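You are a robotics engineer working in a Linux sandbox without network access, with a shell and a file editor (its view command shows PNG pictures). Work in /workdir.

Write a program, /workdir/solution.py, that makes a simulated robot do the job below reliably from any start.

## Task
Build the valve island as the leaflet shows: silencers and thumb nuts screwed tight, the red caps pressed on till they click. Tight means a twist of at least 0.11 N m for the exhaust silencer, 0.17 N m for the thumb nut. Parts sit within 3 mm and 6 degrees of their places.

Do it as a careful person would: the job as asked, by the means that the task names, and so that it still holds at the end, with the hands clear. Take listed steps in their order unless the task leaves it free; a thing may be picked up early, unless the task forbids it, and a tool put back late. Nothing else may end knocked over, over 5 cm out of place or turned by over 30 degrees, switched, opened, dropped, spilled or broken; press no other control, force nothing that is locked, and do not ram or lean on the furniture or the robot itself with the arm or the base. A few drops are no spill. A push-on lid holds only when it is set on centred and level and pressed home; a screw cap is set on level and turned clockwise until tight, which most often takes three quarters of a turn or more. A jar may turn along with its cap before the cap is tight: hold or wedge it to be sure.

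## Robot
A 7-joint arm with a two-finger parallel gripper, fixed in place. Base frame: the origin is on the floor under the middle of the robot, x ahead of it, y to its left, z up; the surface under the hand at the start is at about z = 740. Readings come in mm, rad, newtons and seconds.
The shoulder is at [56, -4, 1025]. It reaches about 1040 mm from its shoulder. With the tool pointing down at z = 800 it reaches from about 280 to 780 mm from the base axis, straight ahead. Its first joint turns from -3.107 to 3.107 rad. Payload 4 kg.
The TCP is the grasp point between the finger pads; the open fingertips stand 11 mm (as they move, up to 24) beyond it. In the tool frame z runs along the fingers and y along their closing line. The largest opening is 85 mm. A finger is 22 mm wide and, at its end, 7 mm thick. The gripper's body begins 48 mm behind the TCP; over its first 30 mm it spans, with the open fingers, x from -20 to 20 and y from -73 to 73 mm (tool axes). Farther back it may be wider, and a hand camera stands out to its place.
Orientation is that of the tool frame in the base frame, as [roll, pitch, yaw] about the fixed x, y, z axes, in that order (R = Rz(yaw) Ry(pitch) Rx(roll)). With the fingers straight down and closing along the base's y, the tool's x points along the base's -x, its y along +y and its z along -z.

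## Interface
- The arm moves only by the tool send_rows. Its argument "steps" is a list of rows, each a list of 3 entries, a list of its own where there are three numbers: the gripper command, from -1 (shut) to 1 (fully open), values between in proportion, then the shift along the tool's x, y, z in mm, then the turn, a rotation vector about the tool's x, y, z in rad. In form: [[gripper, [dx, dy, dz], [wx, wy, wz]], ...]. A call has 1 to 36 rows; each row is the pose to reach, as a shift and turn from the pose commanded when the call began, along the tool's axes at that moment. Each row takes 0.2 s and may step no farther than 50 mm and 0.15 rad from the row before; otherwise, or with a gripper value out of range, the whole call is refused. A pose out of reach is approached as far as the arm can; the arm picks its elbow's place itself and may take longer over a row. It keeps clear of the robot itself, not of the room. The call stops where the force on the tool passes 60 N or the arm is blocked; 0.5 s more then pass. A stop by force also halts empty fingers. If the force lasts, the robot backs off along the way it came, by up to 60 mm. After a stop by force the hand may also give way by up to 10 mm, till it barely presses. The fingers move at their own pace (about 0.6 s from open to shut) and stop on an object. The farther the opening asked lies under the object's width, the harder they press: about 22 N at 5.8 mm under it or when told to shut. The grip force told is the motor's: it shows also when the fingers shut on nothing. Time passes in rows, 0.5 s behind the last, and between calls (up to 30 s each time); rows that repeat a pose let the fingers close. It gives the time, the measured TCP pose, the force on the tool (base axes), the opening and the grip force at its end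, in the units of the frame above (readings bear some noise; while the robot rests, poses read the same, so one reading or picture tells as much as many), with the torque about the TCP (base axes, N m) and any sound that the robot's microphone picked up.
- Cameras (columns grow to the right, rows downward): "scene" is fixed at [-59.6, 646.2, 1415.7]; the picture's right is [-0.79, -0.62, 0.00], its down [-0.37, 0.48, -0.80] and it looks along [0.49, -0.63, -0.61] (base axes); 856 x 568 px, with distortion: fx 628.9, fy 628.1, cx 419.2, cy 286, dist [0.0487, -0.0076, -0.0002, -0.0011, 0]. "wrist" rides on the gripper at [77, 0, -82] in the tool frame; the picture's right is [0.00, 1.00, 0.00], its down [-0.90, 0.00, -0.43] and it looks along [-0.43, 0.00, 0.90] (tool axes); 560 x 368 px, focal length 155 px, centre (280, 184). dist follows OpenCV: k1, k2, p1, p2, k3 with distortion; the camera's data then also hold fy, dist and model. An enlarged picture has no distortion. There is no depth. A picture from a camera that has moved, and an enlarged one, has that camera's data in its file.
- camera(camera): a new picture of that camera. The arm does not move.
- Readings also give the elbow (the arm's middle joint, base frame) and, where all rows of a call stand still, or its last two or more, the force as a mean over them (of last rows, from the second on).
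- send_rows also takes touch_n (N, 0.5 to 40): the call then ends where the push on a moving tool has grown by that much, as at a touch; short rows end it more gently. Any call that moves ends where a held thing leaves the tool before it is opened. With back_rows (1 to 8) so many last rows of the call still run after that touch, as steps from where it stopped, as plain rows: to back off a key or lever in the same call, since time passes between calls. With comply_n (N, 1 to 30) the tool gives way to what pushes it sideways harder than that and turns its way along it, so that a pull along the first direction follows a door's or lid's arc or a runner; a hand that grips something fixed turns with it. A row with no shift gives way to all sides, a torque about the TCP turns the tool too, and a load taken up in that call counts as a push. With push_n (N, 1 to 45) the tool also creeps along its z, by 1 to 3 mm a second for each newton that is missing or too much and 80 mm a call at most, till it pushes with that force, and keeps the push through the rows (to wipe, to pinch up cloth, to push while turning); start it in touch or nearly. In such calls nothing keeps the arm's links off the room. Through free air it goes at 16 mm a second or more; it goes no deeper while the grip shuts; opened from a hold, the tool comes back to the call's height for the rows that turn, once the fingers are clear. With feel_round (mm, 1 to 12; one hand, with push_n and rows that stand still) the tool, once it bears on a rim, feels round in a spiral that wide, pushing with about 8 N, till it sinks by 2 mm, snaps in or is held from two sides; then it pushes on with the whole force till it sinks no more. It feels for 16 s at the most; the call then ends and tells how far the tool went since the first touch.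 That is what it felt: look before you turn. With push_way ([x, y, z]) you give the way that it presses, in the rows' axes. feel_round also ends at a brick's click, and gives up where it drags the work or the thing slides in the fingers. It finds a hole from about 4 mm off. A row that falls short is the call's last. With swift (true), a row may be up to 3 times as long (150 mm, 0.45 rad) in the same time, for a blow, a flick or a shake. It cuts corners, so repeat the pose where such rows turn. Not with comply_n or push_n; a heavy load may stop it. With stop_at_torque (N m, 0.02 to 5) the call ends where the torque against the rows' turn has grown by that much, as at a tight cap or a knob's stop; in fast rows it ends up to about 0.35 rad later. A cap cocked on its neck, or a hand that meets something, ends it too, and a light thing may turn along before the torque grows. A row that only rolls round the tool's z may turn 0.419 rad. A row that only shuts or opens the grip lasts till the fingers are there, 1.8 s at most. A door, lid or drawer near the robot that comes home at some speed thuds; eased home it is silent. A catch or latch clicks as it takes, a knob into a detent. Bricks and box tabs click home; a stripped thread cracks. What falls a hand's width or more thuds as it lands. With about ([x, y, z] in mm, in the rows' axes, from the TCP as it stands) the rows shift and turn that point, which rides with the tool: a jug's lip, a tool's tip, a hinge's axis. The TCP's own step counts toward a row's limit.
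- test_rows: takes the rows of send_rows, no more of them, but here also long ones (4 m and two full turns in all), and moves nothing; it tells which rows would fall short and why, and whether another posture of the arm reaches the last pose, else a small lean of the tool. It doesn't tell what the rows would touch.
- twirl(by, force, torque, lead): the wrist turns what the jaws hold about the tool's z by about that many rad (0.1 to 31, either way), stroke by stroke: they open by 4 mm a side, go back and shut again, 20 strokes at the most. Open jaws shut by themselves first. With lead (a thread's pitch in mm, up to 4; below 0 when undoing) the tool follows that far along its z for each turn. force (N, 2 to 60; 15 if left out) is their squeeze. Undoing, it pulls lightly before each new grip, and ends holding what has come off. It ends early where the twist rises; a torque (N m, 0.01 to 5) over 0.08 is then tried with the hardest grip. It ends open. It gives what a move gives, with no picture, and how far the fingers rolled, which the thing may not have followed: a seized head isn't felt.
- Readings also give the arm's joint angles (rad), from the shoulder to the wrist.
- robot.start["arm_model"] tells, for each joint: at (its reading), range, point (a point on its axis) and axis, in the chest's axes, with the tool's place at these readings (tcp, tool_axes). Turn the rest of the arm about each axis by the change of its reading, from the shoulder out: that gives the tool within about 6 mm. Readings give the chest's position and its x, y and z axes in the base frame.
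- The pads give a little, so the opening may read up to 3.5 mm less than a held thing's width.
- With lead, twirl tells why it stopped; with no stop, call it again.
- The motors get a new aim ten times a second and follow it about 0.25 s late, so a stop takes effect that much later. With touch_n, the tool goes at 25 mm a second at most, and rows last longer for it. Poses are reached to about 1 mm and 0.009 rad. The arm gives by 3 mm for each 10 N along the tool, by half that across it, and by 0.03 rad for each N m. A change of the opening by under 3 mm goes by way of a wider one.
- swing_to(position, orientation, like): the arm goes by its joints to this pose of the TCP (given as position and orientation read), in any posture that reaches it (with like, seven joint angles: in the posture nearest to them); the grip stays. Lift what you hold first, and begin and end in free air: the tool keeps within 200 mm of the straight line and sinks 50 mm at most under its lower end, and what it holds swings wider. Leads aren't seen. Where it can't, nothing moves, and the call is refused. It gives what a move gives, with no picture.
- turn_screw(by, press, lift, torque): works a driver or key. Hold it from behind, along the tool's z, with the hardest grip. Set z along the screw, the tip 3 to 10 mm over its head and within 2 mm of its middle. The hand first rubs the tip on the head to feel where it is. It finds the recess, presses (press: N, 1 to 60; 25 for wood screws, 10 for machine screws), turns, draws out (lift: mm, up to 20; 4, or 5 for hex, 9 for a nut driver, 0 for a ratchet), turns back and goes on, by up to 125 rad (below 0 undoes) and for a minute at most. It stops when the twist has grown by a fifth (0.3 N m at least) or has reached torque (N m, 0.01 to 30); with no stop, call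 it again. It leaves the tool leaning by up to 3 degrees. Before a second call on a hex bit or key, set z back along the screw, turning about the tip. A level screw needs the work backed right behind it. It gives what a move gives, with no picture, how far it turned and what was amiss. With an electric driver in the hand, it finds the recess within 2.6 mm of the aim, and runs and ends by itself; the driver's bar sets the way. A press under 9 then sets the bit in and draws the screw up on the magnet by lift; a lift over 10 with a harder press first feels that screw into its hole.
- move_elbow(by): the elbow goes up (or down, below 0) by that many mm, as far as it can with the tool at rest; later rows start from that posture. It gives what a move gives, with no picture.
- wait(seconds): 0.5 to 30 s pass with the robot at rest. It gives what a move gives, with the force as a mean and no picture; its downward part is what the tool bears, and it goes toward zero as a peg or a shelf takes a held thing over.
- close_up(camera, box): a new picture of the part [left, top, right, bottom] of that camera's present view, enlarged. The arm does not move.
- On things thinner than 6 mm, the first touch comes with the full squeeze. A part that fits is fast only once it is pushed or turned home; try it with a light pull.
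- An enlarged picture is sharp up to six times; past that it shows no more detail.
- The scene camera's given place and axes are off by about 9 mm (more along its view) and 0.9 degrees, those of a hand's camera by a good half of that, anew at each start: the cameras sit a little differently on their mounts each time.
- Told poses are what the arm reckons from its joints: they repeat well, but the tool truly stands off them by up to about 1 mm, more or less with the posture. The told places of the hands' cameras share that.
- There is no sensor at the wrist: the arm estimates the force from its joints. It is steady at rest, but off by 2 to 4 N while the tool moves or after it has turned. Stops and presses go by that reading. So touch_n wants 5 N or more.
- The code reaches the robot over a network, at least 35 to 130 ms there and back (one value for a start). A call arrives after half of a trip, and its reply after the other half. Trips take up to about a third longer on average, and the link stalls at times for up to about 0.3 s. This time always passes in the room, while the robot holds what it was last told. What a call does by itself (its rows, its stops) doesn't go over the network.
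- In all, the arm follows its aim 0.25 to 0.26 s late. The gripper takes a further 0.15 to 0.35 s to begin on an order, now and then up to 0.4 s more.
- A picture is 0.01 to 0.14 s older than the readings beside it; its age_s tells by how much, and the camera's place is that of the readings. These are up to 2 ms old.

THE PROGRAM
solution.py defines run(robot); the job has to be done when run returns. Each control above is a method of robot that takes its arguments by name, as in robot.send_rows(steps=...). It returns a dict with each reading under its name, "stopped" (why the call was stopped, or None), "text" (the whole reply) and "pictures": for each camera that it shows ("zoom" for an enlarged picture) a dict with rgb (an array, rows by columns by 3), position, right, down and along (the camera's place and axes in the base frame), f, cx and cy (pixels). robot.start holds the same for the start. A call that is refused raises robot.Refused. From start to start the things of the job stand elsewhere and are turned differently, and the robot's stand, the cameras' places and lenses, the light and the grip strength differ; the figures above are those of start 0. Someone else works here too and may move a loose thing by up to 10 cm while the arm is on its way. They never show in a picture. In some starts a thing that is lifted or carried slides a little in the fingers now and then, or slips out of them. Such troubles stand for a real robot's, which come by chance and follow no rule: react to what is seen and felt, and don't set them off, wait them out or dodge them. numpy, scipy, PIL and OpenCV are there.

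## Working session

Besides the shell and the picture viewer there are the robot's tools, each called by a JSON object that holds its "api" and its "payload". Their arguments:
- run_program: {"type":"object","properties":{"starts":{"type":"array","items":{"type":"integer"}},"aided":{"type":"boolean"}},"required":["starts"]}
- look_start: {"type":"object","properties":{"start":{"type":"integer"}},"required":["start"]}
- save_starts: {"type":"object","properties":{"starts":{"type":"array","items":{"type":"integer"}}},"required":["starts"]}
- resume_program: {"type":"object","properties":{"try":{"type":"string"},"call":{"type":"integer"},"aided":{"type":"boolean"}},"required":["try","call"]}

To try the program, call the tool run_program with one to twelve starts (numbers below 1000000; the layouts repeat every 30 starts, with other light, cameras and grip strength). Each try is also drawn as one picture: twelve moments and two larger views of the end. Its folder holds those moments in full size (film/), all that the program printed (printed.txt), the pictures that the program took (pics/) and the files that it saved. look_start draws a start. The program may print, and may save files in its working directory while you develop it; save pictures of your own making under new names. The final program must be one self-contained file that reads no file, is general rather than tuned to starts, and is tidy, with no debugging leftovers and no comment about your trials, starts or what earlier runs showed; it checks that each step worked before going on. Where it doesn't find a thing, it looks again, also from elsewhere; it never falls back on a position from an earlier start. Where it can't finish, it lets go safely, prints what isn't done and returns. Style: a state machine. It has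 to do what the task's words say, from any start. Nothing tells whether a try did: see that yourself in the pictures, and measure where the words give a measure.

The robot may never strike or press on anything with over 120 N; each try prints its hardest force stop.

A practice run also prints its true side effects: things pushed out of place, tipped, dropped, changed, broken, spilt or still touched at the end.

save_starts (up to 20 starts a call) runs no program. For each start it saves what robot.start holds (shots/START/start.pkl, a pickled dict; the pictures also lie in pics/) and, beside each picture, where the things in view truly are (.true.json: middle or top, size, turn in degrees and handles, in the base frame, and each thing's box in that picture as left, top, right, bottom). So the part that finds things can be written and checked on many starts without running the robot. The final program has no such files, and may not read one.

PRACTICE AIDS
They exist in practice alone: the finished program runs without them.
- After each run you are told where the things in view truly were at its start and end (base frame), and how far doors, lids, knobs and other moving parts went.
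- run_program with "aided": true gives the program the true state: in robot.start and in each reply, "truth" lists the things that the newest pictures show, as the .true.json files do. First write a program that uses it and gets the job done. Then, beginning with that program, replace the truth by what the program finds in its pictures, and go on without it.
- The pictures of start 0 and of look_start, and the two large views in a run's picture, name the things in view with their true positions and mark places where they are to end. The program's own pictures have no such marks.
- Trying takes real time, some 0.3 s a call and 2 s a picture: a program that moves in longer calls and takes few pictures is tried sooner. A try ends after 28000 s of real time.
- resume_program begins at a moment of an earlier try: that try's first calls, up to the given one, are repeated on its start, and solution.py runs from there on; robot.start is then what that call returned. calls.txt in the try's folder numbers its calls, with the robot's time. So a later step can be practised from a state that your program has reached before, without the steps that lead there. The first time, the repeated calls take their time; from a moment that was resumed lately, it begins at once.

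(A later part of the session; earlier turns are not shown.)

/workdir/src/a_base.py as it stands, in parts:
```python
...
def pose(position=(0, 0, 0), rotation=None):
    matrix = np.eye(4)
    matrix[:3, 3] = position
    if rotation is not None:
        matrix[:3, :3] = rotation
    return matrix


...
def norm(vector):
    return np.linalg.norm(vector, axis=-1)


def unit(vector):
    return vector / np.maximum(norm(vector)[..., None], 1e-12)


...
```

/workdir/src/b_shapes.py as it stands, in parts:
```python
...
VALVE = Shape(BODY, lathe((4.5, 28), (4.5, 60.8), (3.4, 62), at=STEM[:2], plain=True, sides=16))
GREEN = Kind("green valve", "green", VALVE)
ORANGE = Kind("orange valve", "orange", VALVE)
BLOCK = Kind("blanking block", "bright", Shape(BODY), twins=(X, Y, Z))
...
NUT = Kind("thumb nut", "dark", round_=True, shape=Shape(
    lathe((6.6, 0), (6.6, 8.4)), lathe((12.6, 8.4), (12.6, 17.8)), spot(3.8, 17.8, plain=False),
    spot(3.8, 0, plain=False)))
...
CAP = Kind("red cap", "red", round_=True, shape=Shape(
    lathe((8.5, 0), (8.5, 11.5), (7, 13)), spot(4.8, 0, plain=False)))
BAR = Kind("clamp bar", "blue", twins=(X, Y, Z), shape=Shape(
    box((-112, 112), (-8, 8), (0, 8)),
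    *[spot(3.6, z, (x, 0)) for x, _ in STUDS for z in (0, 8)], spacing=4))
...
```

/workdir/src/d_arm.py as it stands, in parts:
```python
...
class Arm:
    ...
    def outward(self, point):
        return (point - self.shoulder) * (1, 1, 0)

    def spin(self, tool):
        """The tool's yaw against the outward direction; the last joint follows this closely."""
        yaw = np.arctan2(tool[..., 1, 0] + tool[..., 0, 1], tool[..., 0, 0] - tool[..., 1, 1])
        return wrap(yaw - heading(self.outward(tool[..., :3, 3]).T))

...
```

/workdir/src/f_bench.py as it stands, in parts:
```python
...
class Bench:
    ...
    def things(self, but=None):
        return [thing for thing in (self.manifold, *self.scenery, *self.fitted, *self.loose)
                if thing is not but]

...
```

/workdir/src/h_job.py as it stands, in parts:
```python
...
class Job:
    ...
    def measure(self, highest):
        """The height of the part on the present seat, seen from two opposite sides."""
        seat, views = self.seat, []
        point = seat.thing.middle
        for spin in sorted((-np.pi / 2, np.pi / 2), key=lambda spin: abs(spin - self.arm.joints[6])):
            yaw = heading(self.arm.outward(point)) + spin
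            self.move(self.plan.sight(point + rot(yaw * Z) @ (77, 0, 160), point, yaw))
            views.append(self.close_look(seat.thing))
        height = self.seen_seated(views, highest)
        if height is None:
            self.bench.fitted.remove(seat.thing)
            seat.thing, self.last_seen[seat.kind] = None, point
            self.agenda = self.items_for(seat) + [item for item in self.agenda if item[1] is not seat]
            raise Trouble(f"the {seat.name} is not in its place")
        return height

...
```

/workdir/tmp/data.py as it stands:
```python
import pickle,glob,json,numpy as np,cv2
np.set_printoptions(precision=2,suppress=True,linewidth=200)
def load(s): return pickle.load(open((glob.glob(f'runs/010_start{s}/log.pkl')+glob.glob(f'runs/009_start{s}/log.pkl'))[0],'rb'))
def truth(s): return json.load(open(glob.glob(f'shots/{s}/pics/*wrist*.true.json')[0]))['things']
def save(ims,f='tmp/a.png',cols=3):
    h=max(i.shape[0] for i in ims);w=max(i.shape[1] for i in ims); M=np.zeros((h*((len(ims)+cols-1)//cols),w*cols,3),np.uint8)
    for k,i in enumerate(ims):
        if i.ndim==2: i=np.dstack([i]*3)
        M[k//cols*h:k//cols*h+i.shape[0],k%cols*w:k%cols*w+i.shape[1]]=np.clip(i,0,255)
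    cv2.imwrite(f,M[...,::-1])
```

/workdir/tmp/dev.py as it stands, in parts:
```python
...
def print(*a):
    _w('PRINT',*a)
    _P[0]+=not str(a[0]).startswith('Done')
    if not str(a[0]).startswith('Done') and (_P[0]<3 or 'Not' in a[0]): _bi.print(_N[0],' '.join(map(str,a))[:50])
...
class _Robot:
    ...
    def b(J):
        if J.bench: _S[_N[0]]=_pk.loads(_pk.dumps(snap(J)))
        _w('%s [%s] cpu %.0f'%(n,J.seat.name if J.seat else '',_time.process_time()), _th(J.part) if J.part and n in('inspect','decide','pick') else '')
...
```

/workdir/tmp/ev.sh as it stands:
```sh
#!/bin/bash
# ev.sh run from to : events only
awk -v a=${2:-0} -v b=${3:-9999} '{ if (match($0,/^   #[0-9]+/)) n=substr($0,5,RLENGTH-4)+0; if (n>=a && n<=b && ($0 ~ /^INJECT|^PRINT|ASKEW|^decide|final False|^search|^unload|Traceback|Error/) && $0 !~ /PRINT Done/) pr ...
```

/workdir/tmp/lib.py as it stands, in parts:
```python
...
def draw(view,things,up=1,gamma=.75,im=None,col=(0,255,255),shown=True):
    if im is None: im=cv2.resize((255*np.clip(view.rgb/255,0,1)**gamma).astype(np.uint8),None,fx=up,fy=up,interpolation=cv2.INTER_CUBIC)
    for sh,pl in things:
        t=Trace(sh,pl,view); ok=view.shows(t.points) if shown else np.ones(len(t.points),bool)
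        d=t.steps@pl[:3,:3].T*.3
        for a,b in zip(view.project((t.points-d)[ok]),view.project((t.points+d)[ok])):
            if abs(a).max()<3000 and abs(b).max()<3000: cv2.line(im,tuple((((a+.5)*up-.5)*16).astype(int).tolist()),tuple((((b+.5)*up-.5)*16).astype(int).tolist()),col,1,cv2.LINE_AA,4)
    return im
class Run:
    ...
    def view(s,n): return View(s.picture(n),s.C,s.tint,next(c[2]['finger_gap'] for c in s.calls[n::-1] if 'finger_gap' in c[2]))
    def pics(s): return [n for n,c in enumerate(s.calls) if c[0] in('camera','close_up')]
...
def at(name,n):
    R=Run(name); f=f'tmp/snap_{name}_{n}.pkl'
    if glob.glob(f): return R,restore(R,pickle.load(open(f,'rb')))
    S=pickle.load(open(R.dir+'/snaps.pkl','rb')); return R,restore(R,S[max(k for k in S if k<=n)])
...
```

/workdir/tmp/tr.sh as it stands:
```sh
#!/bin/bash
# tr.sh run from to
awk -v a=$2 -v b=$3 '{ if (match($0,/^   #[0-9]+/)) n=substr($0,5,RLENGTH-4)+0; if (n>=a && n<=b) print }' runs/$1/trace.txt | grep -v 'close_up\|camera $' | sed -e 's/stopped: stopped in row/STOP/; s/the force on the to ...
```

```bash
cd /workdir && cat > tmp/t.py <<'E'
exec(open('tmp/lib.py').read())
R,J=at('015_start16',177)
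for n in range(176,207):
    c=R.calls[n]
    if 'joint angles' in c[2] and c[0] not in('camera','close_up'):
        T=pose(c[2]['position'],Rotation.from_euler('xyz',c[2]['orientation']).as_matrix()); o=unit(J.arm.outward(T[:3,3]))
        print(n,c[0][:5],np.array(c[2]['joint angles']),'out %.2f side %.2f spin %.2f r %.0f z %.0f'%(T[:3,2]@o,T[:3,2]@np.cross(Z,o),J.arm.spin(T),norm(J.arm.outward(T[:3,3])),T[2,3]))
print(J.arm.shoulder,J.arm.upper,J.arm.fore)
import json
for s in range(20):
    S=pickle.load(open(f'shots/{s}/start.pkl','rb')); sh=np.array(S['chest position'])+S['arm_model']['point'][0]
    T=truth(s)+json.load(open(glob.glob(f'shots/{s}/pics/*scene*.true.json')[0]))['things']
    r=sorted({(round(norm(np.array(t['centre'][:2])-sh[:2])),t['name'][:9]) for t in T if t['name'] in('clamp bar','thumb nut','coil cap','solenoid coil','exhaust silencer','blanking block','green air valve','orange air valve')}); print(s,sh.round(0),r[0],r[-2:],[x[0] for x in r if x[1]=='clamp bar'])
# flips in all runs
for f in sorted(glob.glob('runs/01[45]*/log.pkl')):
    L=[c for c in pickle.load(open(f,'rb')) if isinstance(c[2],dict)]; fl=[n for n,c in enumerate(L) if 'joint angles' in c[2] and abs(c[2]['joint angles'][4])>2.0]
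    if fl: print(f,fl[0],fl[-1],len(fl))
E
python3 tmp/t.py
```

```text
176 send_ [1.1  0.61 0.22 1.7  0.34 0.98 1.1 ] out -0.01 side -0.41 spin 1.53 r 453 z 877
178 send_ [ 0.4   0.76  0.42  1.67 -0.83  1.27 -0.09] out -0.05 side 0.56 spin -1.01 r 451 z 849
179 send_ [ 0.35  0.92  0.42  1.69 -1.02  1.34 -0.39] out 0.01 side 0.70 spin -1.58 r 449 z 805
180 move_ [ 0.29  0.91  0.32  1.69 -0.97  1.29 -0.43] out 0.01 side 0.71 spin -1.58 r 450 z 806
182 send_ [ 0.29  0.92  0.31  1.69 -0.97  1.28 -0.42] out 0.01 side 0.70 spin -1.58 r 449 z 800
183 send_ [ 0.33  0.97  0.27  1.73 -1.04  1.18 -0.38] out 0.06 side 0.70 spin -1.66 r 450 z 766
185 send_ [ 0.33  0.97  0.27  1.73 -1.04  1.18 -0.38] out 0.06 side 0.70 spin -1.66 r 450 z 766
187 send_ [-0.67  1.31 -1.    2.34  0.12 -0.28  1.47] out 0.64 side 0.53 spin 0.69 r 438 z 797
188 move_ [-0.16  0.94 -0.24  2.35  1.18 -0.84  0.24] out 0.64 side 0.53 spin 0.69 r 438 z 798
190 send_ [-0.15  1.01 -0.22  2.34  1.14 -0.86  0.31] out 0.64 side 0.53 spin 0.70 r 438 z 774
191 send_ [-0.15  1.03 -0.22  2.33  1.13 -0.87  0.33] out 0.64 side 0.53 spin 0.70 r 438 z 769
192 send_ [-0.15  1.03 -0.22  2.33  1.13 -0.87  0.33] out 0.64 side 0.53 spin 0.70 r 438 z 769
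193 send_ [-0.29  0.93 -0.2   2.39  1.32 -0.84  0.24] out 0.60 side 0.57 spin 0.77 r 403 z 799
194 send_ [ 1.27  0.56  0.91  1.87  2.61 -0.97 -2.62] out 0.00 side -0.00 spin -0.00 r 417 z 890
195 move_ [ 0.88  0.45  0.32  1.85  2.96 -0.87 -2.96] out 0.00 side -0.00 spin 0.00 r 418 z 890
197 send_ [ 0.97  0.64  0.48  1.8   2.75 -0.8  -2.77] out -0.00 side -0.00 spin 0.02 r 451 z 831
198 move_ [ 0.87  0.61  0.33  1.8   2.87 -0.77 -2.88] out -0.00 side -0.00 spin 0.02 r 452 z 831
200 send_ [ 0.87  0.63  0.33  1.81  2.86 -0.76 -2.87] out -0.00 side -0.00 spin 0.02 r 452 z 823
201 send_ [ 1.03  0.77  0.58  1.84  2.53 -0.72 -2.58] out -0.00 side -0.00 spin 0.02 r 452 z 777
203 send_ [ 1.03  0.77  0.58  1.84  2.53 -0.72 -2.58] out -0.00 side -0.00 spin 0.02 r 452 z 776
205 send_ [ 0.87  0.98  0.79  1.19  2.47 -1.23 -2.72] out -0.01 side 0.00 spin 0.01 r 603 z 837
206 move_ [ 0.58  0.88  0.14  1.18  3.01 -1.09 -3.05] out 0.00 side 0.01 spin 0.01 r 603 z 837
[  59.9    0.  1024.7] 420.711789708822 314.51351322319994
0 [ 60.  -0. 896.] (234, 'green air') [(712, 'coil cap'), (747, 'thumb nut')] [607]
1 [ 60.  -0. 897.] (465, 'solenoid ') [(784, 'coil cap'), (846, 'solenoid ')] [715]
2 [ 60.   0. 897.] (304, 'green air') [(708, 'coil cap'), (820, 'coil cap')] [579]
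3 [ 60.   0. 896.] (296, 'orange ai') [(734, 'solenoid '), (755, 'solenoid ')] [652]
4 [ 60.   0. 897.] (286, 'coil cap') [(750, 'orange ai'), (802, 'thumb nut')] [635]
5 [ 60.  -0. 897.] (237, 'coil cap') [(629, 'coil cap'), (665, 'clamp bar')] [665]
6 [ 60.   0. 897.] (287, 'orange ai') [(763, 'solenoid '), (782, 'thumb nut')] [688]
7 [ 60.   0. 896.] (360, 'orange ai') [(718, 'solenoid '), (732, 'clamp bar')] [732]
8 [ 60.  -0. 897.] (355, 'green air') [(760, 'orange ai'), (762, 'clamp bar')] [762]
9 [ 60.  -0. 896.] (286, 'solenoid ') [(716, 'coil cap'), (732, 'coil cap')] [703]
10 [ 60.   0. 896.] (358, 'green air') [(687, 'coil cap'), (837, 'green air')] [615]
11 [ 60.   0. 896.] (270, 'green air') [(676, 'solenoid '), (692, 'clamp bar')] [692]
12 [ 60.   0. 896.] (414, 'coil cap') [(798, 'coil cap'), (801, 'clamp bar')] [801]
13 [ 60.   0. 896.] (304, 'thumb nut') [(728, 'coil cap'), (795, 'green air')] [619]
14 [ 60.  -0. 896.] (314, 'orange ai') [(664, 'coil cap'), (746, 'clamp bar')] [746]
15 [ 60.   0. 897.] (434, 'orange ai') [(739, 'orange ai'), (761, 'solenoid ')] [704]
16 [ 60.   0. 896.] (386, 'coil cap') [(739, 'solenoid '), (745, 'orange ai')] [683]
17 [ 60.   0. 896.] (386, 'coil cap') [(887, 'solenoid '), (896, 'coil cap')] [653]
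18 [ 60.  -0. 896.] (295, 'solenoid ') [(713, 'clamp bar'), (791, 'solenoid ')] [713]
19 [ 60.   0. 896.] (244, 'orange ai') [(648, 'coil cap'), (678, 'clamp bar')] [678]
runs/015_start1/log.pkl 176 305 79
runs/015_start16/log.pkl 194 302 63
runs/015_start2/log.pkl 219 368 91
```

```bash
cd /workdir && tmp/tr.sh 015_start16 124 166 130 | grep -v "^recover\|^inspect\|^decide\|GRASP"; cat > tmp/t.py <<'E'
exec(open('tmp/lib.py').read())
R,J=at('015_start16',125); b=J.bench
ims=[]
for n in (88,105,125,127,138,160):
    n=min(R.pics(),key=lambda k:abs(k-n)); v=R.view(n); ims.append(draw(v,[(t.shape,t.place) for t in b.things()]))
save(ims)
E
python3 tmp/t.py
```

```text
   #124 t299 19  [235.9,67.0,56.9] gap 29.3 F [-0.4,-0.5,-0.4] j3 0.25 j7 -0.58
pick [silencer in port 2] cpu 58 silencer(L) 0.91 [249.0,75.0,-16.0]
   #126 t301 5  [229.4,62.7,57.0] gap 29.3 F [1.1,-0.2,-0.3] j3 0.32 j7 -0.58
   #128 t303 1  [229.4,63.4,48.9] gap 29.3 F [0.7,1.0,-0.3] j3 0.32 j7 -0.58
   #129 t306 10 {'touch_n': 7} [234.0,66.4,7.9] gap 29.3 F [-2.2,-1.6,0.8] j3 0.31 j7 -0.58 STOP 10: the force on the tool changed
   #130 t307 2 {'touch_n': 7} [234.0,65.2,8.0] gap 29.3 F [-0.8,0.0,0.3] j3 0.31 j7 -0.58 STOP 2: touch
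PRINT pick: something is in the way
   #131 t308 1  [234.0,65.2,7.8] gap 39.1 F [-0.3,0.0,-0.5] j3 0.31 j7 -0.58
   #132 t309 3  [228.0,62.1,61.8] gap 39.1 F [0.5,0.4,-0.7] j3 0.32 j7 -0.59
   #133 t311 7  [218.3,31.8,108.5] gap 39.1 F [0.9,-0.5,-2.0] j3 0.14 j7 0.05
   #135 t315 12  [215.3,70.6,106.9] gap 39.1 F [1.4,-1.6,1.3] j3 0.05 j7 1.36
pick [silencer in port 2] cpu 60 silencer(L) 0.91 [249.0,75.0,-16.0]
   #137 t320 19  [228.5,62.2,57.4] gap 29.3 F [1.3,0.4,0.6] j3 0.29 j7 -0.61
   #139 t322 1  [228.8,62.8,49.2] gap 29.3 F [2.0,-1.2,-0.2] j3 0.28 j7 -0.60
   #140 t324 10 {'touch_n': 7} [233.8,66.8,7.5] gap 29.3 F [-0.5,1.3,2.1] j3 0.28 j7 -0.60 STOP 10: the force on the tool changed 
   #141 t326 2 {'touch_n': 7} [233.7,66.2,7.5] gap 29.3 F [-0.5,0.1,0.9] j3 0.28 j7 -0.60 STOP 2: touch
PRINT pick: something is in the way
   #142 t327 1  [233.8,66.1,7.4] gap 39.1 F [-0.4,-0.1,0.2] j3 0.28 j7 -0.60
   #143 t328 3  [227.5,62.5,61.6] gap 39.1 F [-0.9,-1.4,-1.0] j3 0.28 j7 -0.61
   #144 t330 7  [218.1,32.2,109.5] gap 39.1 F [-0.3,-0.5,-1.3] j3 0.10 j7 0.04
   #146 t335 12  [215.7,70.2,107.6] gap 39.1 F [-0.1,-2.7,0.2] j3 0.02 j7 1.35
pick [silencer in port 2] cpu 62 silencer(L) 0.92 [249.0,75.0,-16.0]
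   #148 t340 19  [228.4,62.5,57.4] gap 29.3 F [-0.7,-0.9,-1.7] j3 0.23 j7 -0.63
   #150 t341 1  [228.7,62.6,48.3] gap 29.3 F [-0.6,-0.4,-0.1] j3 0.23 j7 -0.63
   #151 t344 10 {'touch_n': 7} [234.2,67.4,7.4] gap 29.3 F [0.0,0.7,5.9] j3 0.23 j7 -0.63
   #152 t345 2 {'touch_n': 7} [234.4,67.1,7.3] gap 29.3 F [0.3,-0.1,1.6] j3 0.23 j7 -0.63 STOP 2: touch
PRINT pick: something is in the way
   #153 t346 1  [234.3,67.2,6.9] gap 39.1 F [0.4,0.2,1.3] j3 0.22 j7 -0.63
   #154 t347 3  [227.8,63.7,62.0] gap 39.1 F [-0.6,0.8,-0.8] j3 0.23 j7 -0.63
   #155 t350 7  [218.4,31.5,107.8] gap 39.1 F [0.3,0.1,-0.6] j3 0.04 j7 0.02
   #157 t354 12  [215.6,71.1,106.4] gap 39.1 F [2.2,-2.2,2.6] j3 -0.03 j7 1.35
pick [silencer in port 2] cpu 64 silencer(L) 0.91 [249.0,75.0,-16.0]
   #159 t359 19  [228.5,62.7,56.9] gap 29.3 F [0.4,-0.2,0.2] j3 0.18 j7 -0.65
   #161 t360 1  [229.4,64.0,48.7] gap 29.3 F [0.4,0.7,0.1] j3 0.18 j7 -0.65
   #162 t363 10 {'touch_n': 7} [234.3,66.4,1.8] gap 29.3 F [-0.2,-0.9,0.4] j3 0.18 j7 -0.65
grip [silencer in port 2] cpu 64 
   #164 t364 1  [234.3,66.5,2.3] gap 21.7 F [-0.5,-1.2,0.5] j3 0.18 j7 -0.64
  SEEMING silencer [-0.26,0.17,0.33] hold [21.27,2.8,12.67]
set_down [silencer in port 2] cpu 64 
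   #166 t370 26  [36.5,-124.4,32.5] gap 21.7 F [0.4,-2.0,0.2] j3 -0.49 j7 1.22
```

View /workdir/tmp/a.png

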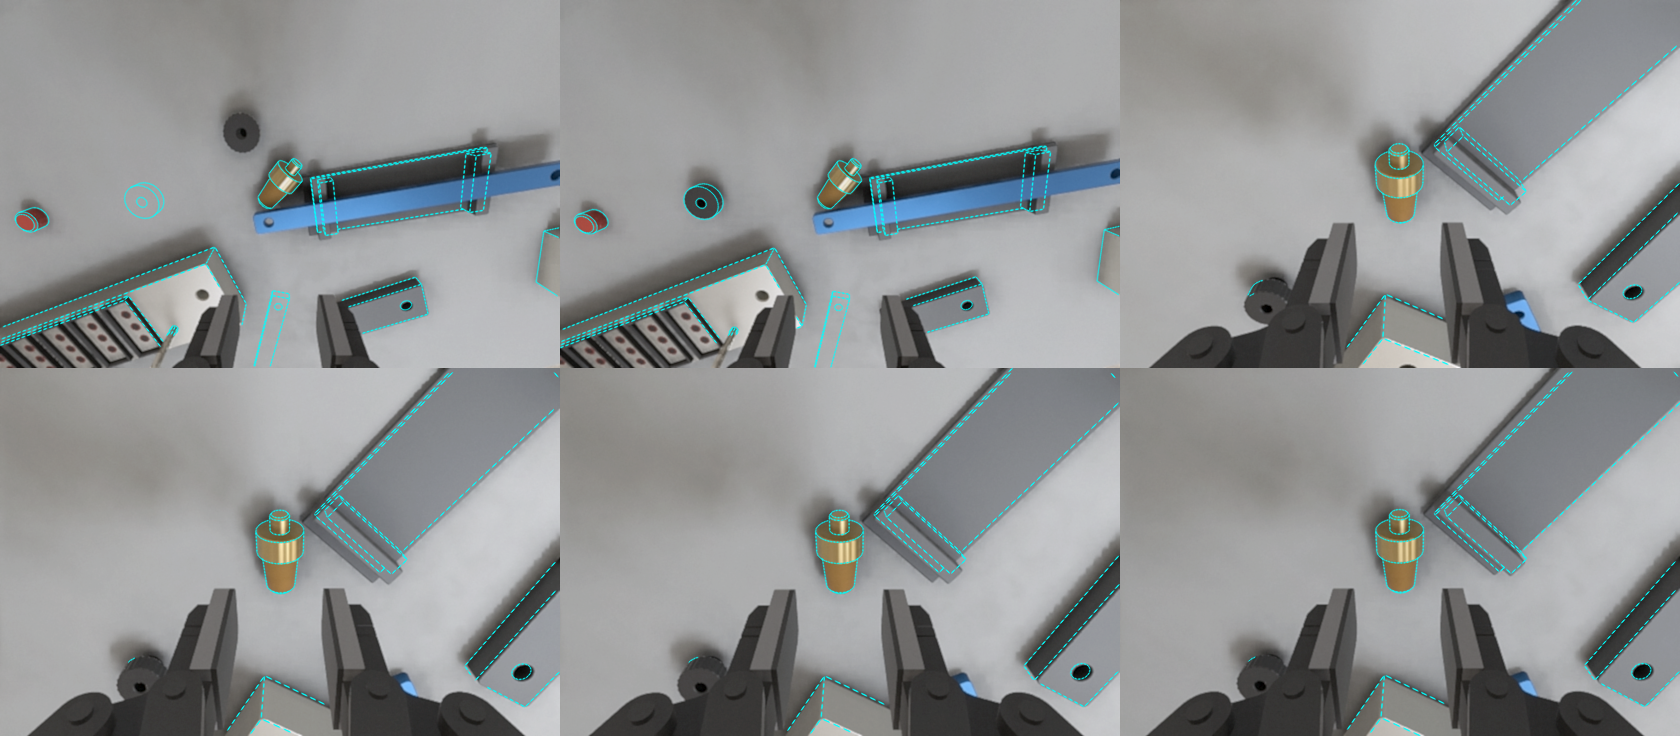

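```bash
cd /workdir && for s in 1 2 8 15 11 17; do echo "== $s"; tmp/ev.sh 015_start$s 0 999 80 | awk 'NR<=200' | uniq -f1 | sed 's/carry: the held thing left the tool (injected)/-/' | grep -v '^[0-9]* -$' | tail -n +1 | awk '{printf "%s | ", $0} END {print ""}' | sed 's/green valve/GV/g; s/orange valve/OV/g; s/silencer/SIL/g; s/blanking block/BLK/g; s/clamp bar/BAR/g; s/is not in its place/NOT/g; s/ open / o/g; s/ tilt / t/g; s/ goal / /g' | cut -c1-1900; done
```

```text
== 1
34 d SIL 0.90 [5,-95,-31] | 65 d SIL 0.86 [103,-145,-31] | 96 d GV 0.84 [-52,-94,-31] | 114 d GV 0.96 [-520,60,-31] | 114 > o33 t15 [-50,-125,-31] up 1.0 | 129 d GV 0.93 [-49,-125,-31] | 137 INJECT GV in pocket 4 [35,0,79] | 147 check: the GV in pocket 4 NOT | 149 s  | 157   ASKEW [21,-0,19] 3 GV(L) 0.78 [34,-3,18] up -0.05 | 161 d GV(L) 0.80 [33,-3,18] | 161 > o65 t36 [10,-125,-30] up 1.0 | 178 d GV 0.85 [11,-123,-31] | 187 carry: the arm fell short | 188 unload [GV in pocket 4]  | 198 d GV 0.87 [10,-125,-31] | 207 carry: the arm fell short | 208 unload [GV in pocket 4]  | 218 d GV 0.84 [11,-124,-31] | 227 carry: the arm fell short | 228 unload [GV in pocket 4]  | 238 d GV 0.85 [11,-125,-31] | 247 carry: the arm fell short | 248 unload [GV in pocket 4]  | 258 d GV 0.86 [10,-125,-31] | 267 carry: the arm fell short | 268 unload [GV in pocket 4]  | 278 d GV 0.86 [11,-125,-31] | 287 carry: the arm fell short | 288 unload [GV in pocket 4]  | 298 d GV 0.86 [10,-125,-31] | 307 carry: the arm fell short | 310 Not done: GV in pocket 4,OV in pocket 2,OV in p | 
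== 2
35 d SIL 0.81 [78,-81,-31] | 64 tighten: the SIL in port 1 jams above its seat | 78 d SIL 0.80 [145,-86,-31] | 109 d GV 0.79 [-170,-76,-31] | 126 d GV 0.83 [-72,-173,-31] | 133 INJECT GV in pocket 4 [10,-26,80] | 143 check: the GV in pocket 4 NOT | 145 s  | 150 d GV 0.78 [-12,-178,-31] | 170 d OV 0.83 [-375,-31,-27] | 177 INJECT OV in pocket 2 [-105,13,112] | 185 d OV(L) 0.89 [-481,-100,-21] | 185 > o65 t0 [-164,-179,-21] up 0.0 | 194 unload [OV in pocket 2]  | 204 d OV(L) 0.86 [-24,-172,-21] | 204 > o65 t35 [160,-90,-31] up 1.0 | 221 d OV 0.91 [160,-92,-31] | 230 carry: the arm fell short | 231 unload [OV in pocket 2]  | 241 d OV 0.91 [-50,-124,-31] | 250 carry: the arm fell short | 251 unload [OV in pocket 2]  | 261 d OV 0.91 [-50,-124,-31] | 270 carry: the arm fell short | 271 unload [OV in pocket 2]  | 281 d OV 0.91 [-50,-124,-31] | 290 carry: the arm fell short | 291 unload [OV in pocket 2]  | 301 d OV 0.91 [-50,-124,-31] | 310 carry: the arm fell short | 311 unload [OV in pocket 2]  | 321 d OV 0.90 [-50,-125,-31] | 330 carry: the arm fell short | 331 unload [OV in pocket 2]  | 341 d OV 0.91 [-50,-124,-31] | 350 carry: the arm fell short | 351 unload [OV in pocket 2]  | 361 d OV 0.91 [-50,-124,-31] | 370 carry: the arm fell short | 373 Not done: OV in pocket 2,OV in pocket 5,BLK i | 
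== 8
34 d SIL 0.77 [237,24,-31] | 41 INJECT SIL in port 1 [-140,8,86] | 51 check: the SIL in port 1 NOT | 55 d SIL 0.77 [254,-173,-31] | 84 s  | 92   ASKEW [-98,25,19] 3 SIL 0.81 [-97,23,-0] up 1.00 | 94 d SIL 0.82 [-96,23,-0] | 101 INJECT SIL in port 2 [21,29,85] | 105 s  | 111 d SIL(L) 0.66 [-16,85,-16] | 111 > o35 t0 [60,122,-16] up -0.2 | 120 unload [SIL in port 2]  | 131 d SIL(L) 0.89 [22,127,-16] | 131 > o35 t45 [40,125,-31] up 1.0 | 149 d SIL 0.76 [40,126,-31] | 180 d GV 0.81 [-133,-173,-31] | 180 > o33 t0 [40,-160,-31] up 1.0 | 196 d GV 0.83 [40,-160,-31] | 203 INJECT GV in pocket 1 [-70,0,80] | 214 check: the GV in pocket 1 NOT | 218 d GV 0.85 [-249,-186,-31] | 234 s  | 241   ASKEW [-39,-6,15] 3 GV(L) 0.79 [-53,-5,14] up 0.09 | 243 s  | 250   ASKEW [-39,-3,19] 3 GV(L) 0.85 [-54,-5,14] up 0.02 | 254 d GV(L) 0.88 [-53,-5,14] | 254 > o65 t45 [70,-160,-31] up 1.0 | 271 d GV 0.82 [72,-158,-31] | 278 INJECT GV in pocket 4 [34,0,80] | 288 check: the GV in pocket 4 NOT | 290 s  | 297   ASKEW [43,-0,15] 3 GV(L) 0.85 [41,-12,33] up -1.00 | 297   ASKEW [35,-25,27] 3 GV(L) 0.45 [25,-7,21] up 0.20 | 297   ASKEW [49,-23,-25] 3 GV(L) 0.57 [42,-6,11] up -0.16 | 297 s  | 305   ASKEW [42,-6,15] 3 GV(L) 0.86 [41,-12,33] up -1.00 | 305   ASKEW [39,-31,23] 3 GV(L) 0.86 [41,-12,33] up -1.00 | 305   ASKEW [25,-17,-25] 3 GV(L) 0.86 [41,-12,33] up -1.00 | 305 s  | 313   ASKEW [43,-1,11] 3 GV(L) 0.43 [43,-11,40] up -0.99 | 313   ASKEW [35,-26,-5] 2 GV(L) 0.85 [41,-12,33] up -1.00 | 313   ASKEW [46,-20,51] 2 GV(L) 0.45 [48,-13,9] up 0.56 | 313 s  | 321   ASKEW [80,-9,-13] 2 GV(L) 0.45 [26,-22,3] up 0.25 | 321   ASKEW [54,-11,7] 2 GV(L) 0.53 [53,-31,11] up 0.38 | 321   ASKEW [32,-17,31] 2 GV(L) 0.56 [57,-19,-16] up 0.67 | 321 s  | 329   ASKEW [38,-21,19] 3 GV(L) 0.47 [37,-3,15] up -0.29 |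 329   ASKEW [38,2,-9] 2 GV(L) 0.28 [-23,-15,42] up -0.91 | 329   ASKEW [46,-41,51] 3 GV(L) 0.40 [46,-12,
== 15
39 d SIL 0.81 [285,-140,-31] | 46 INJECT SIL in port 1 [-140,8,100] | 74 d SIL 0.81 [435,-42,-31] | 81 INJECT SIL in port 2 [140,8,66] | 109 d GV 0.83 [-62,-99,-31] | 116 INJECT GV in pocket 1 [-70,0,111] | 123 d GV 0.90 [-338,40,-27] | 123 > o65 t7 [-20,-125,-31] up 1.0 | 138 d GV 0.79 [-20,-124,-31] | 145 INJECT GV in pocket 4 [30,-10,80] | 155 check: the GV in pocket 4 NOT | 157 s  | 165   ASKEW [27,0,15] 3 GV(L) 0.90 [26,-13,33] up -1.00 | 165   ASKEW [24,-25,31] 3 GV(L) 0.63 [26,-7,10] up -0.15 | 165   ASKEW [15,-17,-25] 3 GV(L) 0.64 [27,-7,11] up -0.16 | 165 s  | 173   ASKEW [28,-20,23] 3 GV(L) 0.88 [26,-13,33] up -1.00 | 173   ASKEW [25,6,15] 3 GV(L) 0.88 [26,-13,33] up -1.00 | 173   ASKEW [14,-11,-25] 3 GV(L) 0.58 [27,-8,9] up -0.12 | 173 s  | 181   ASKEW [26,-0,15] 3 GV(L) 0.58 [25,-12,39] up -0.99 | 181   ASKEW [23,-26,3] 3 GV(L) 0.37 [22,-35,1] up 0.23 | 181   ASKEW [6,-9,-17] 3 GV(L) 0.79 [26,-13,32] up -1.00 | 181 s  | 189   ASKEW [29,-15,15] 2 GV(L) 0.63 [10,-10,18] up 0.44 | 191 s  | 197   ASKEW [26,-0,15] 3 GV(L) 0.85 [26,-13,33] up -1.00 | 197   ASKEW [23,-26,3] 3 GV(L) 0.35 [13,-39,-12] up 0.63 | 197   ASKEW [6,-9,-17] 3 GV(L) 0.51 [22,-14,27] up -1.00 | 198 Not done: GV in pocket 4,OV in pocket 2,OV in p | 
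== 11
34 d SIL 0.80 [-3,192,-31] | 66 d SIL 0.80 [208,102,-31] | 97 d GV 0.80 [-67,-141,-31] | 115 d GV 0.91 [-311,44,-27] | 135 d OV 0.85 [-207,-164,-31] | 154 d OV 0.84 [-304,-34,-27] | 162 INJECT OV in pocket 5 [-123,25,112] | 166 s  | 170 d OV 0.82 [-302,-35,-27] | 189 d BLK 0.93 [393,-14,-31] | 196 INJECT BLK in pocket 3 [130,36,111] | 200 s  | 208   ASKEW [225,-3,15] 2 BLK(L) 0.47 [290,-90,-45] up 0.33 | 208   ASKEW [225,-51,71] 2 BLK(L) 0.15 [164,-42,78] up 0.89 | 208   ASKEW [213,-91,67] 2 BLK(L) 0.25 [152,-28,84] up 0.14 | 208 s  | 215   ASKEW [220,-94,63] 2 BLK(L) 0.19 [153,-59,83] up 0.89 | 215   ASKEW [200,-78,75] 2 BLK(L) 0.31 [132,-54,89] up 0.31 | 215   ASKEW [188,-118,35] 2 BLK(L) 0.19 [168,-47,79] up 0.17 | 215 s  | 223   ASKEW [230,8,11] 2 BLK(L) 0.30 [217,-31,33] up 0.36 | 223   ASKEW [210,24,35] 2 BLK(L) 0.39 [246,-57,-10] up 0.94 | 223   ASKEW [122,-16,-5] 3 BLK(L) 0.34 [134,-10,7] up 0.11 | 223 s  | 229   ASKEW [222,-190,-25] 2 BLK(L) 0.20 [284,-247,-45] up 0.88 | 229   ASKEW [202,-178,-1] 3 BLK(L) 0.11 [210,-199,47] up 0.90 | 229   ASKEW [190,-198,-25] 3 BLK(L) 0.12 [161,-215,-2] up 0.83 | 229 s  | 237   ASKEW [-148,-130,15] 2 BLK(L) 0.25 [-199,-91,2] up 0.81 | 237   ASKEW [-132,-110,35] 3 BLK(L) 0.15 [-169,-48,45] up 0.66 | 237   ASKEW [40,-102,23] 2 BLK(L) 0.14 [46,-90,47] up 0.10 | 238 Not done: BLK in pocket 3,BAR on the studs,thumb nut on stu | 
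== 17
34 d SIL 0.82 [194,-177,-31] | 67 d SIL 0.82 [287,175,-31] | 67 > o35 t15 [100,-125,-31] up 1.0 | 82 d SIL 0.82 [100,-125,-31] | 113 d GV 0.92 [-344,-33,-27] | 131 d GV 0.90 [-395,-127,-27] | 148 d OV 0.85 [-0,-78,-31] | 166 d OV 0.89 [-107,98,-31] | 184 d BLK 0.88 [21,-161,-31] | 202 d BAR 0.82 [302,19,-15] | 209 INJECT BAR on the studs [-0,-30,108] | 213 s  | 221   ASKEW [20,-25,35] 3 BAR(L) 0.41 [56,-21,28] up 0.46 | 221   ASKEW [-8,-25,35] 3 BAR(L) 0.40 [17,-21,18] up 0.36 | 221   ASKEW [48,-25,35] 3 BAR(L) 0.35 [7,-31,23] up 0.58 | 221 s  | 234   ASKEW [52,-24,27] 3 BAR(L) 0.50 [16,-19,28] up 0.16 | 234   ASKEW [95,-27,31] 3 BAR 0.43 [13,-18,16] up 1.00 | 234   ASKEW [120,-24,27] 3 BAR(L) 0.21 [88,-43,40] up 0.57 | 234 s  | 249   ASKEW [-66,-21,31] 3 BAR(L) 0.15 [-19,39,3] up 0.59 | 249   ASKEW [-6,-30,43] 3 BAR(L) 0.15 [27,75,-17] up 0.58 | 249   ASKEW [-91,-24,35] 3 BAR(L) 0.27 [-9,39,-4] up 0.61 | 250 Not done: BAR on the studs,thumb nut on stud 1,thumb nut on stud 2,coi | 
```

```bash
cd /workdir && cat > tmp/e.sh <<'E'
#!/bin/bash
tmp/ev.sh $1 $2 $3 80 | uniq -f1 | sed 's/carry: the held thing left the tool (injected)/-/' | grep -v '^[0-9]* -$' | awk '{printf "%s | ", $0} END {print ""}' | sed 's/green valve/GV/g; s/orange valve/OV/g; s/silencer/SIL/g; s/blanking block/BLK/g; s/clamp bar/BAR/g; s/thumb nut/NUT/g; s/red cap/CAP/g; s/is not in its place/NOT/g; s/ open / o/g; s/ tilt / t/g; s/ goal / /g; s/  */ /g' | cut -c1-${4:-1500}
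E
chmod +x tmp/e.sh; tmp/e.sh 015_start4 190 460; tmp/e.sh 015_start5 400 600 2000; tmp/e.sh 015_start13 160 450;  tmp/e.sh 015_start18 450 700 1800; tmp/tr.sh 015_start2 46 76 200 | grep "twirl\|SEATED\|HEIGHT"
```

```text
193 INJECT BLK in pocket 3 [0,0,112] | 207 d BAR 0.83 [243,107,-15] | 207 > o29 t0 [70,-125,-31] up 1.0 | 222 d BAR 0.84 [70,-125,-31] | 222 > o29 t0 [70,-160,-31] up 1.0 | 237 d BAR 0.93 [70,-160,-31] | 237 > o29 t0 [70,-160,-31] up 1.0 | 252 d BAR 0.93 [70,-159,-31] | 252 > o29 t0 [100,-160,-31] up 1.0 | 267 d BAR 0.94 [100,-160,-31] | 267 > o29 t0 [100,-160,-31] up 1.0 | 282 d BAR 0.93 [100,-159,-31] | 282 > o29 t0 [100,-160,-31] up 1.0 | 297 d BAR 0.91 [100,-160,-31] | 297 > o29 t0 [100,-160,-31] up 1.0 | 312 d BAR 0.92 [100,-159,-31] | 312 > o29 t0 [100,-160,-31] up 1.0 | 327 d BAR 0.93 [100,-160,-31] | 327 > o29 t0 [100,-160,-31] up 1.0 | 342 d BAR 0.94 [99,-160,-31] | 342 > o29 t0 [100,-160,-31] up 1.0 | 357 d BAR 0.94 [100,-160,-31] | 357 > o29 t0 [100,-160,-31] up 1.0 | 372 d BAR 0.93 [100,-159,-31] | 372 > o29 t0 [100,-160,-31] up 1.0 | 387 d BAR 0.94 [100,-160,-31] | 387 > o29 t0 [100,-160,-31] up 1.0 | 402 d BAR 0.94 [100,-160,-31] | 402 > o29 t0 [100,-160,-31] up 1.0 | 417 d BAR 0.95 [100,-159,-31] | 417 > o29 t0 [100,-160,-31] up 1.0 | 432 d BAR 0.93 [100,-159,-31] | 432 > o29 t0 [100,-160,-31] up 1.0 | 448 d BAR 0.93 [100,-159,-31] | 448 > o29 t0 [100,-160,-31] up 1.0 | 
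405 INJECT coil on valve 4 [35,13,128] | 415 check: the coil on valve 4 NOT | 421 d coil 0.81 [-278,175,-31] | 436 s | 443 d coil(L) 0.70 [-31,65,-20] | 443 > o36 t35 [-20,125,-6] up -1.0 | 460 d coil 0.76 [-20,125,-31] | 467 INJECT coil on valve 5 [50,45,116] | 471 s | 475 d coil 0.76 [76,132,-31] | 492 d CAP 0.92 [-83,-170,-31] | 492 > o30 t7 [10,-125,-31] up 1.0 | 507 d CAP 0.88 [11,-124,-31] | 514 INJECT CAP on valve 1 [-43,-19,111] | 525 check: the CAP on valve 1 NOT | 529 d CAP 0.82 [-324,188,-31] | 548 d CAP 0.82 [-400,55,-27] | 555 INJECT CAP on valve 2 [-35,13,123] | 566 check: the CAP on valve 2 NOT | 570 d CAP 0.85 [-495,31,-31] | 588 Not done: CAP on valve 4,CAP on valve 5 | 
165 d OV 0.91 [-546,-109,-31] | 184 d BLK 0.83 [440,-153,-31] | 202 d BAR 0.80 [362,48,-15] | 202 > o29 t0 [250,125,-31] up 1.0 | 218 d BAR 0.94 [250,126,-31] | 218 > o29 t0 [250,125,-31] up 1.0 | 233 d BAR 0.94 [251,125,-31] | 233 > o29 t0 [250,125,-31] up 1.0 | 248 d BAR 0.93 [250,125,-31] | 248 > o29 t0 [250,125,-31] up 1.0 | 263 d BAR 0.92 [250,125,-31] | 263 > o29 t0 [250,125,-31] up 1.0 | 278 d BAR 0.93 [250,125,-31] | 278 > o29 t0 [250,125,-31] up 1.0 | 293 d BAR 0.90 [250,125,-31] | 293 > o29 t0 [250,125,-31] up 1.0 | 308 d BAR 0.93 [250,126,-31] | 308 > o29 t0 [250,125,-31] up 1.0 | 323 d BAR 0.94 [250,126,-31] | 323 > o29 t0 [250,125,-31] up 1.0 | 338 d BAR 0.93 [250,125,-31] | 338 > o29 t0 [250,125,-31] up 1.0 | 353 d BAR 0.93 [250,126,-31] | 353 > o29 t0 [250,125,-31] up 1.0 | 361 set_down: stopped in row 7: the held thing left the tool; the commanded pose | 363 s | 367 d BAR 0.93 [250,126,-31] | 367 > o29 t0 [250,125,-31] up 1.0 | 382 d BAR 0.95 [250,126,-31] | 382 > o29 t0 [250,125,-31] up 1.0 | 397 d BAR 0.94 [250,126,-31] | 397 > o29 t0 [250,125,-31] up 1.0 | 402 grip: the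 BAR is not between the fingers | 408 d BAR 0.91 [266,64,-31] | 408 > o29 t0 [250,125,-31] up 1.0 | 423 d BAR 0.93 [250,125,-31] | 423 > o29 t0 [250,125,-31] up 1.0 | 438 d BAR 0.94 [250,125,-31] | 438 > o29 t0 [250,125,-31] up 1.0 | 
451 d CAP 0.96 [-27,139,-31] | 458 INJECT CAP on valve 1 [-70,13,123] | 469 check: the CAP on valve 1 NOT | 473 d CAP 0.97 [-158,-99,-31] | 493 d CAP 0.85 [-442,44,-27] | 500 INJECT CAP on valve 2 [-63,27,120] | 510 check: the CAP on valve 2 NOT | 514 d CAP 0.90 [-467,-167,-31] | 531 s | 536 d CAP 0.97 [-17,85,-31] | 543 INJECT CAP on valve 4 [35,13,122] | 555 check: the CAP on valve 4 NOT | 559 d CAP 0.83 [-60,43,-31] | 559 decide: no way to take the CAP | 563 d CAP 0.81 [-60,43,-31] | 563 decide: no way to take the CAP | 567 d CAP 0.85 [-60,43,-31] | 567 decide: no way to take the CAP | 571 d CAP 0.80 [-60,43,-31] | 571 decide: no way to take the CAP | 575 d CAP 0.83 [-60,44,-31] | 575 > o30 t25 [-50,90,-31] up 1.0 | 590 d CAP 0.97 [-49,91,-31] | 611 d CAP(L) 0.87 [14,48,-23] | 611 decide: no way to take the CAP | 617 d CAP(L) 0.88 [14,48,-23] | 617 decide: no way to take the CAP | 623 d CAP(L) 0.89 [14,48,-23] | 623 decide: no way to take the CAP | 629 d CAP(L) 0.85 [14,48,-23] | 629 decide: no way to take the CAP | 635 d CAP(L) 0.90 [13,48,-23] | 635 decide: no way to take the CAP | 641 d CAP(L) 0.90 [14,48,-23] | 641 decide: no way to take the CAP | 647 d CAP(L) 0.90 [14,48,-23] | 647 decide: no way to take the CAP | 653 d CAP(L) 0.88 [14,48,-23] | 653 decide: no way to take the CAP | 659 d CAP(L) 0.89 [14,49,-23] | 659 decide: no way to take the CAP | 660 Not done: CAP on valve 5 | 
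  HEIGHT silencer 3.0 off [-0.23,-0.61]
  HEIGHT silencer 3.0 off [-0.23,-0.61]
   #49 t127 twirl 0 {'by': 9.42,'lead': 1.34,'torque': 0.17} [-140.3,7.9,29.2] gap 32.9 F [-1.0,-1.5,-0.6] j3 0.69 j7 -2.59 fingers rolled: 9.425
  HEIGHT silencer 1.2 off [-0.63,1.71]
  SEATED silencer 1 0.85 [-0.21,0.07,1.1] tilt 0.2
   #58 t186 twirl 0 {'by': 15.0,'lead': 1.34,'torque': 0.17} [-140.1,7.6,28.6] gap 33.6 F [-0.7,3.3,2.5] j3 0.15 j7 -0.28 stopped: the twist at the wrist rose to the torque asked for fingers rolled: 9
  SEATED silencer 2 0.81 [-0.15,0.34,1.72] tilt 1.0
   #70 t213 twirl 0 {'by': 15.0,'lead': 1.34,'torque': 0.17} [-140.0,7.5,29.7] gap 32.9 F [0.7,2.3,0.3] j3 -0.29 j7 1.30 stopped: the twist at the wrist rose to the torque asked for fingers rolled: 0.
  SEATED silencer 2 0.85 [-0.46,-0.23,1.34] tilt 0.3
```

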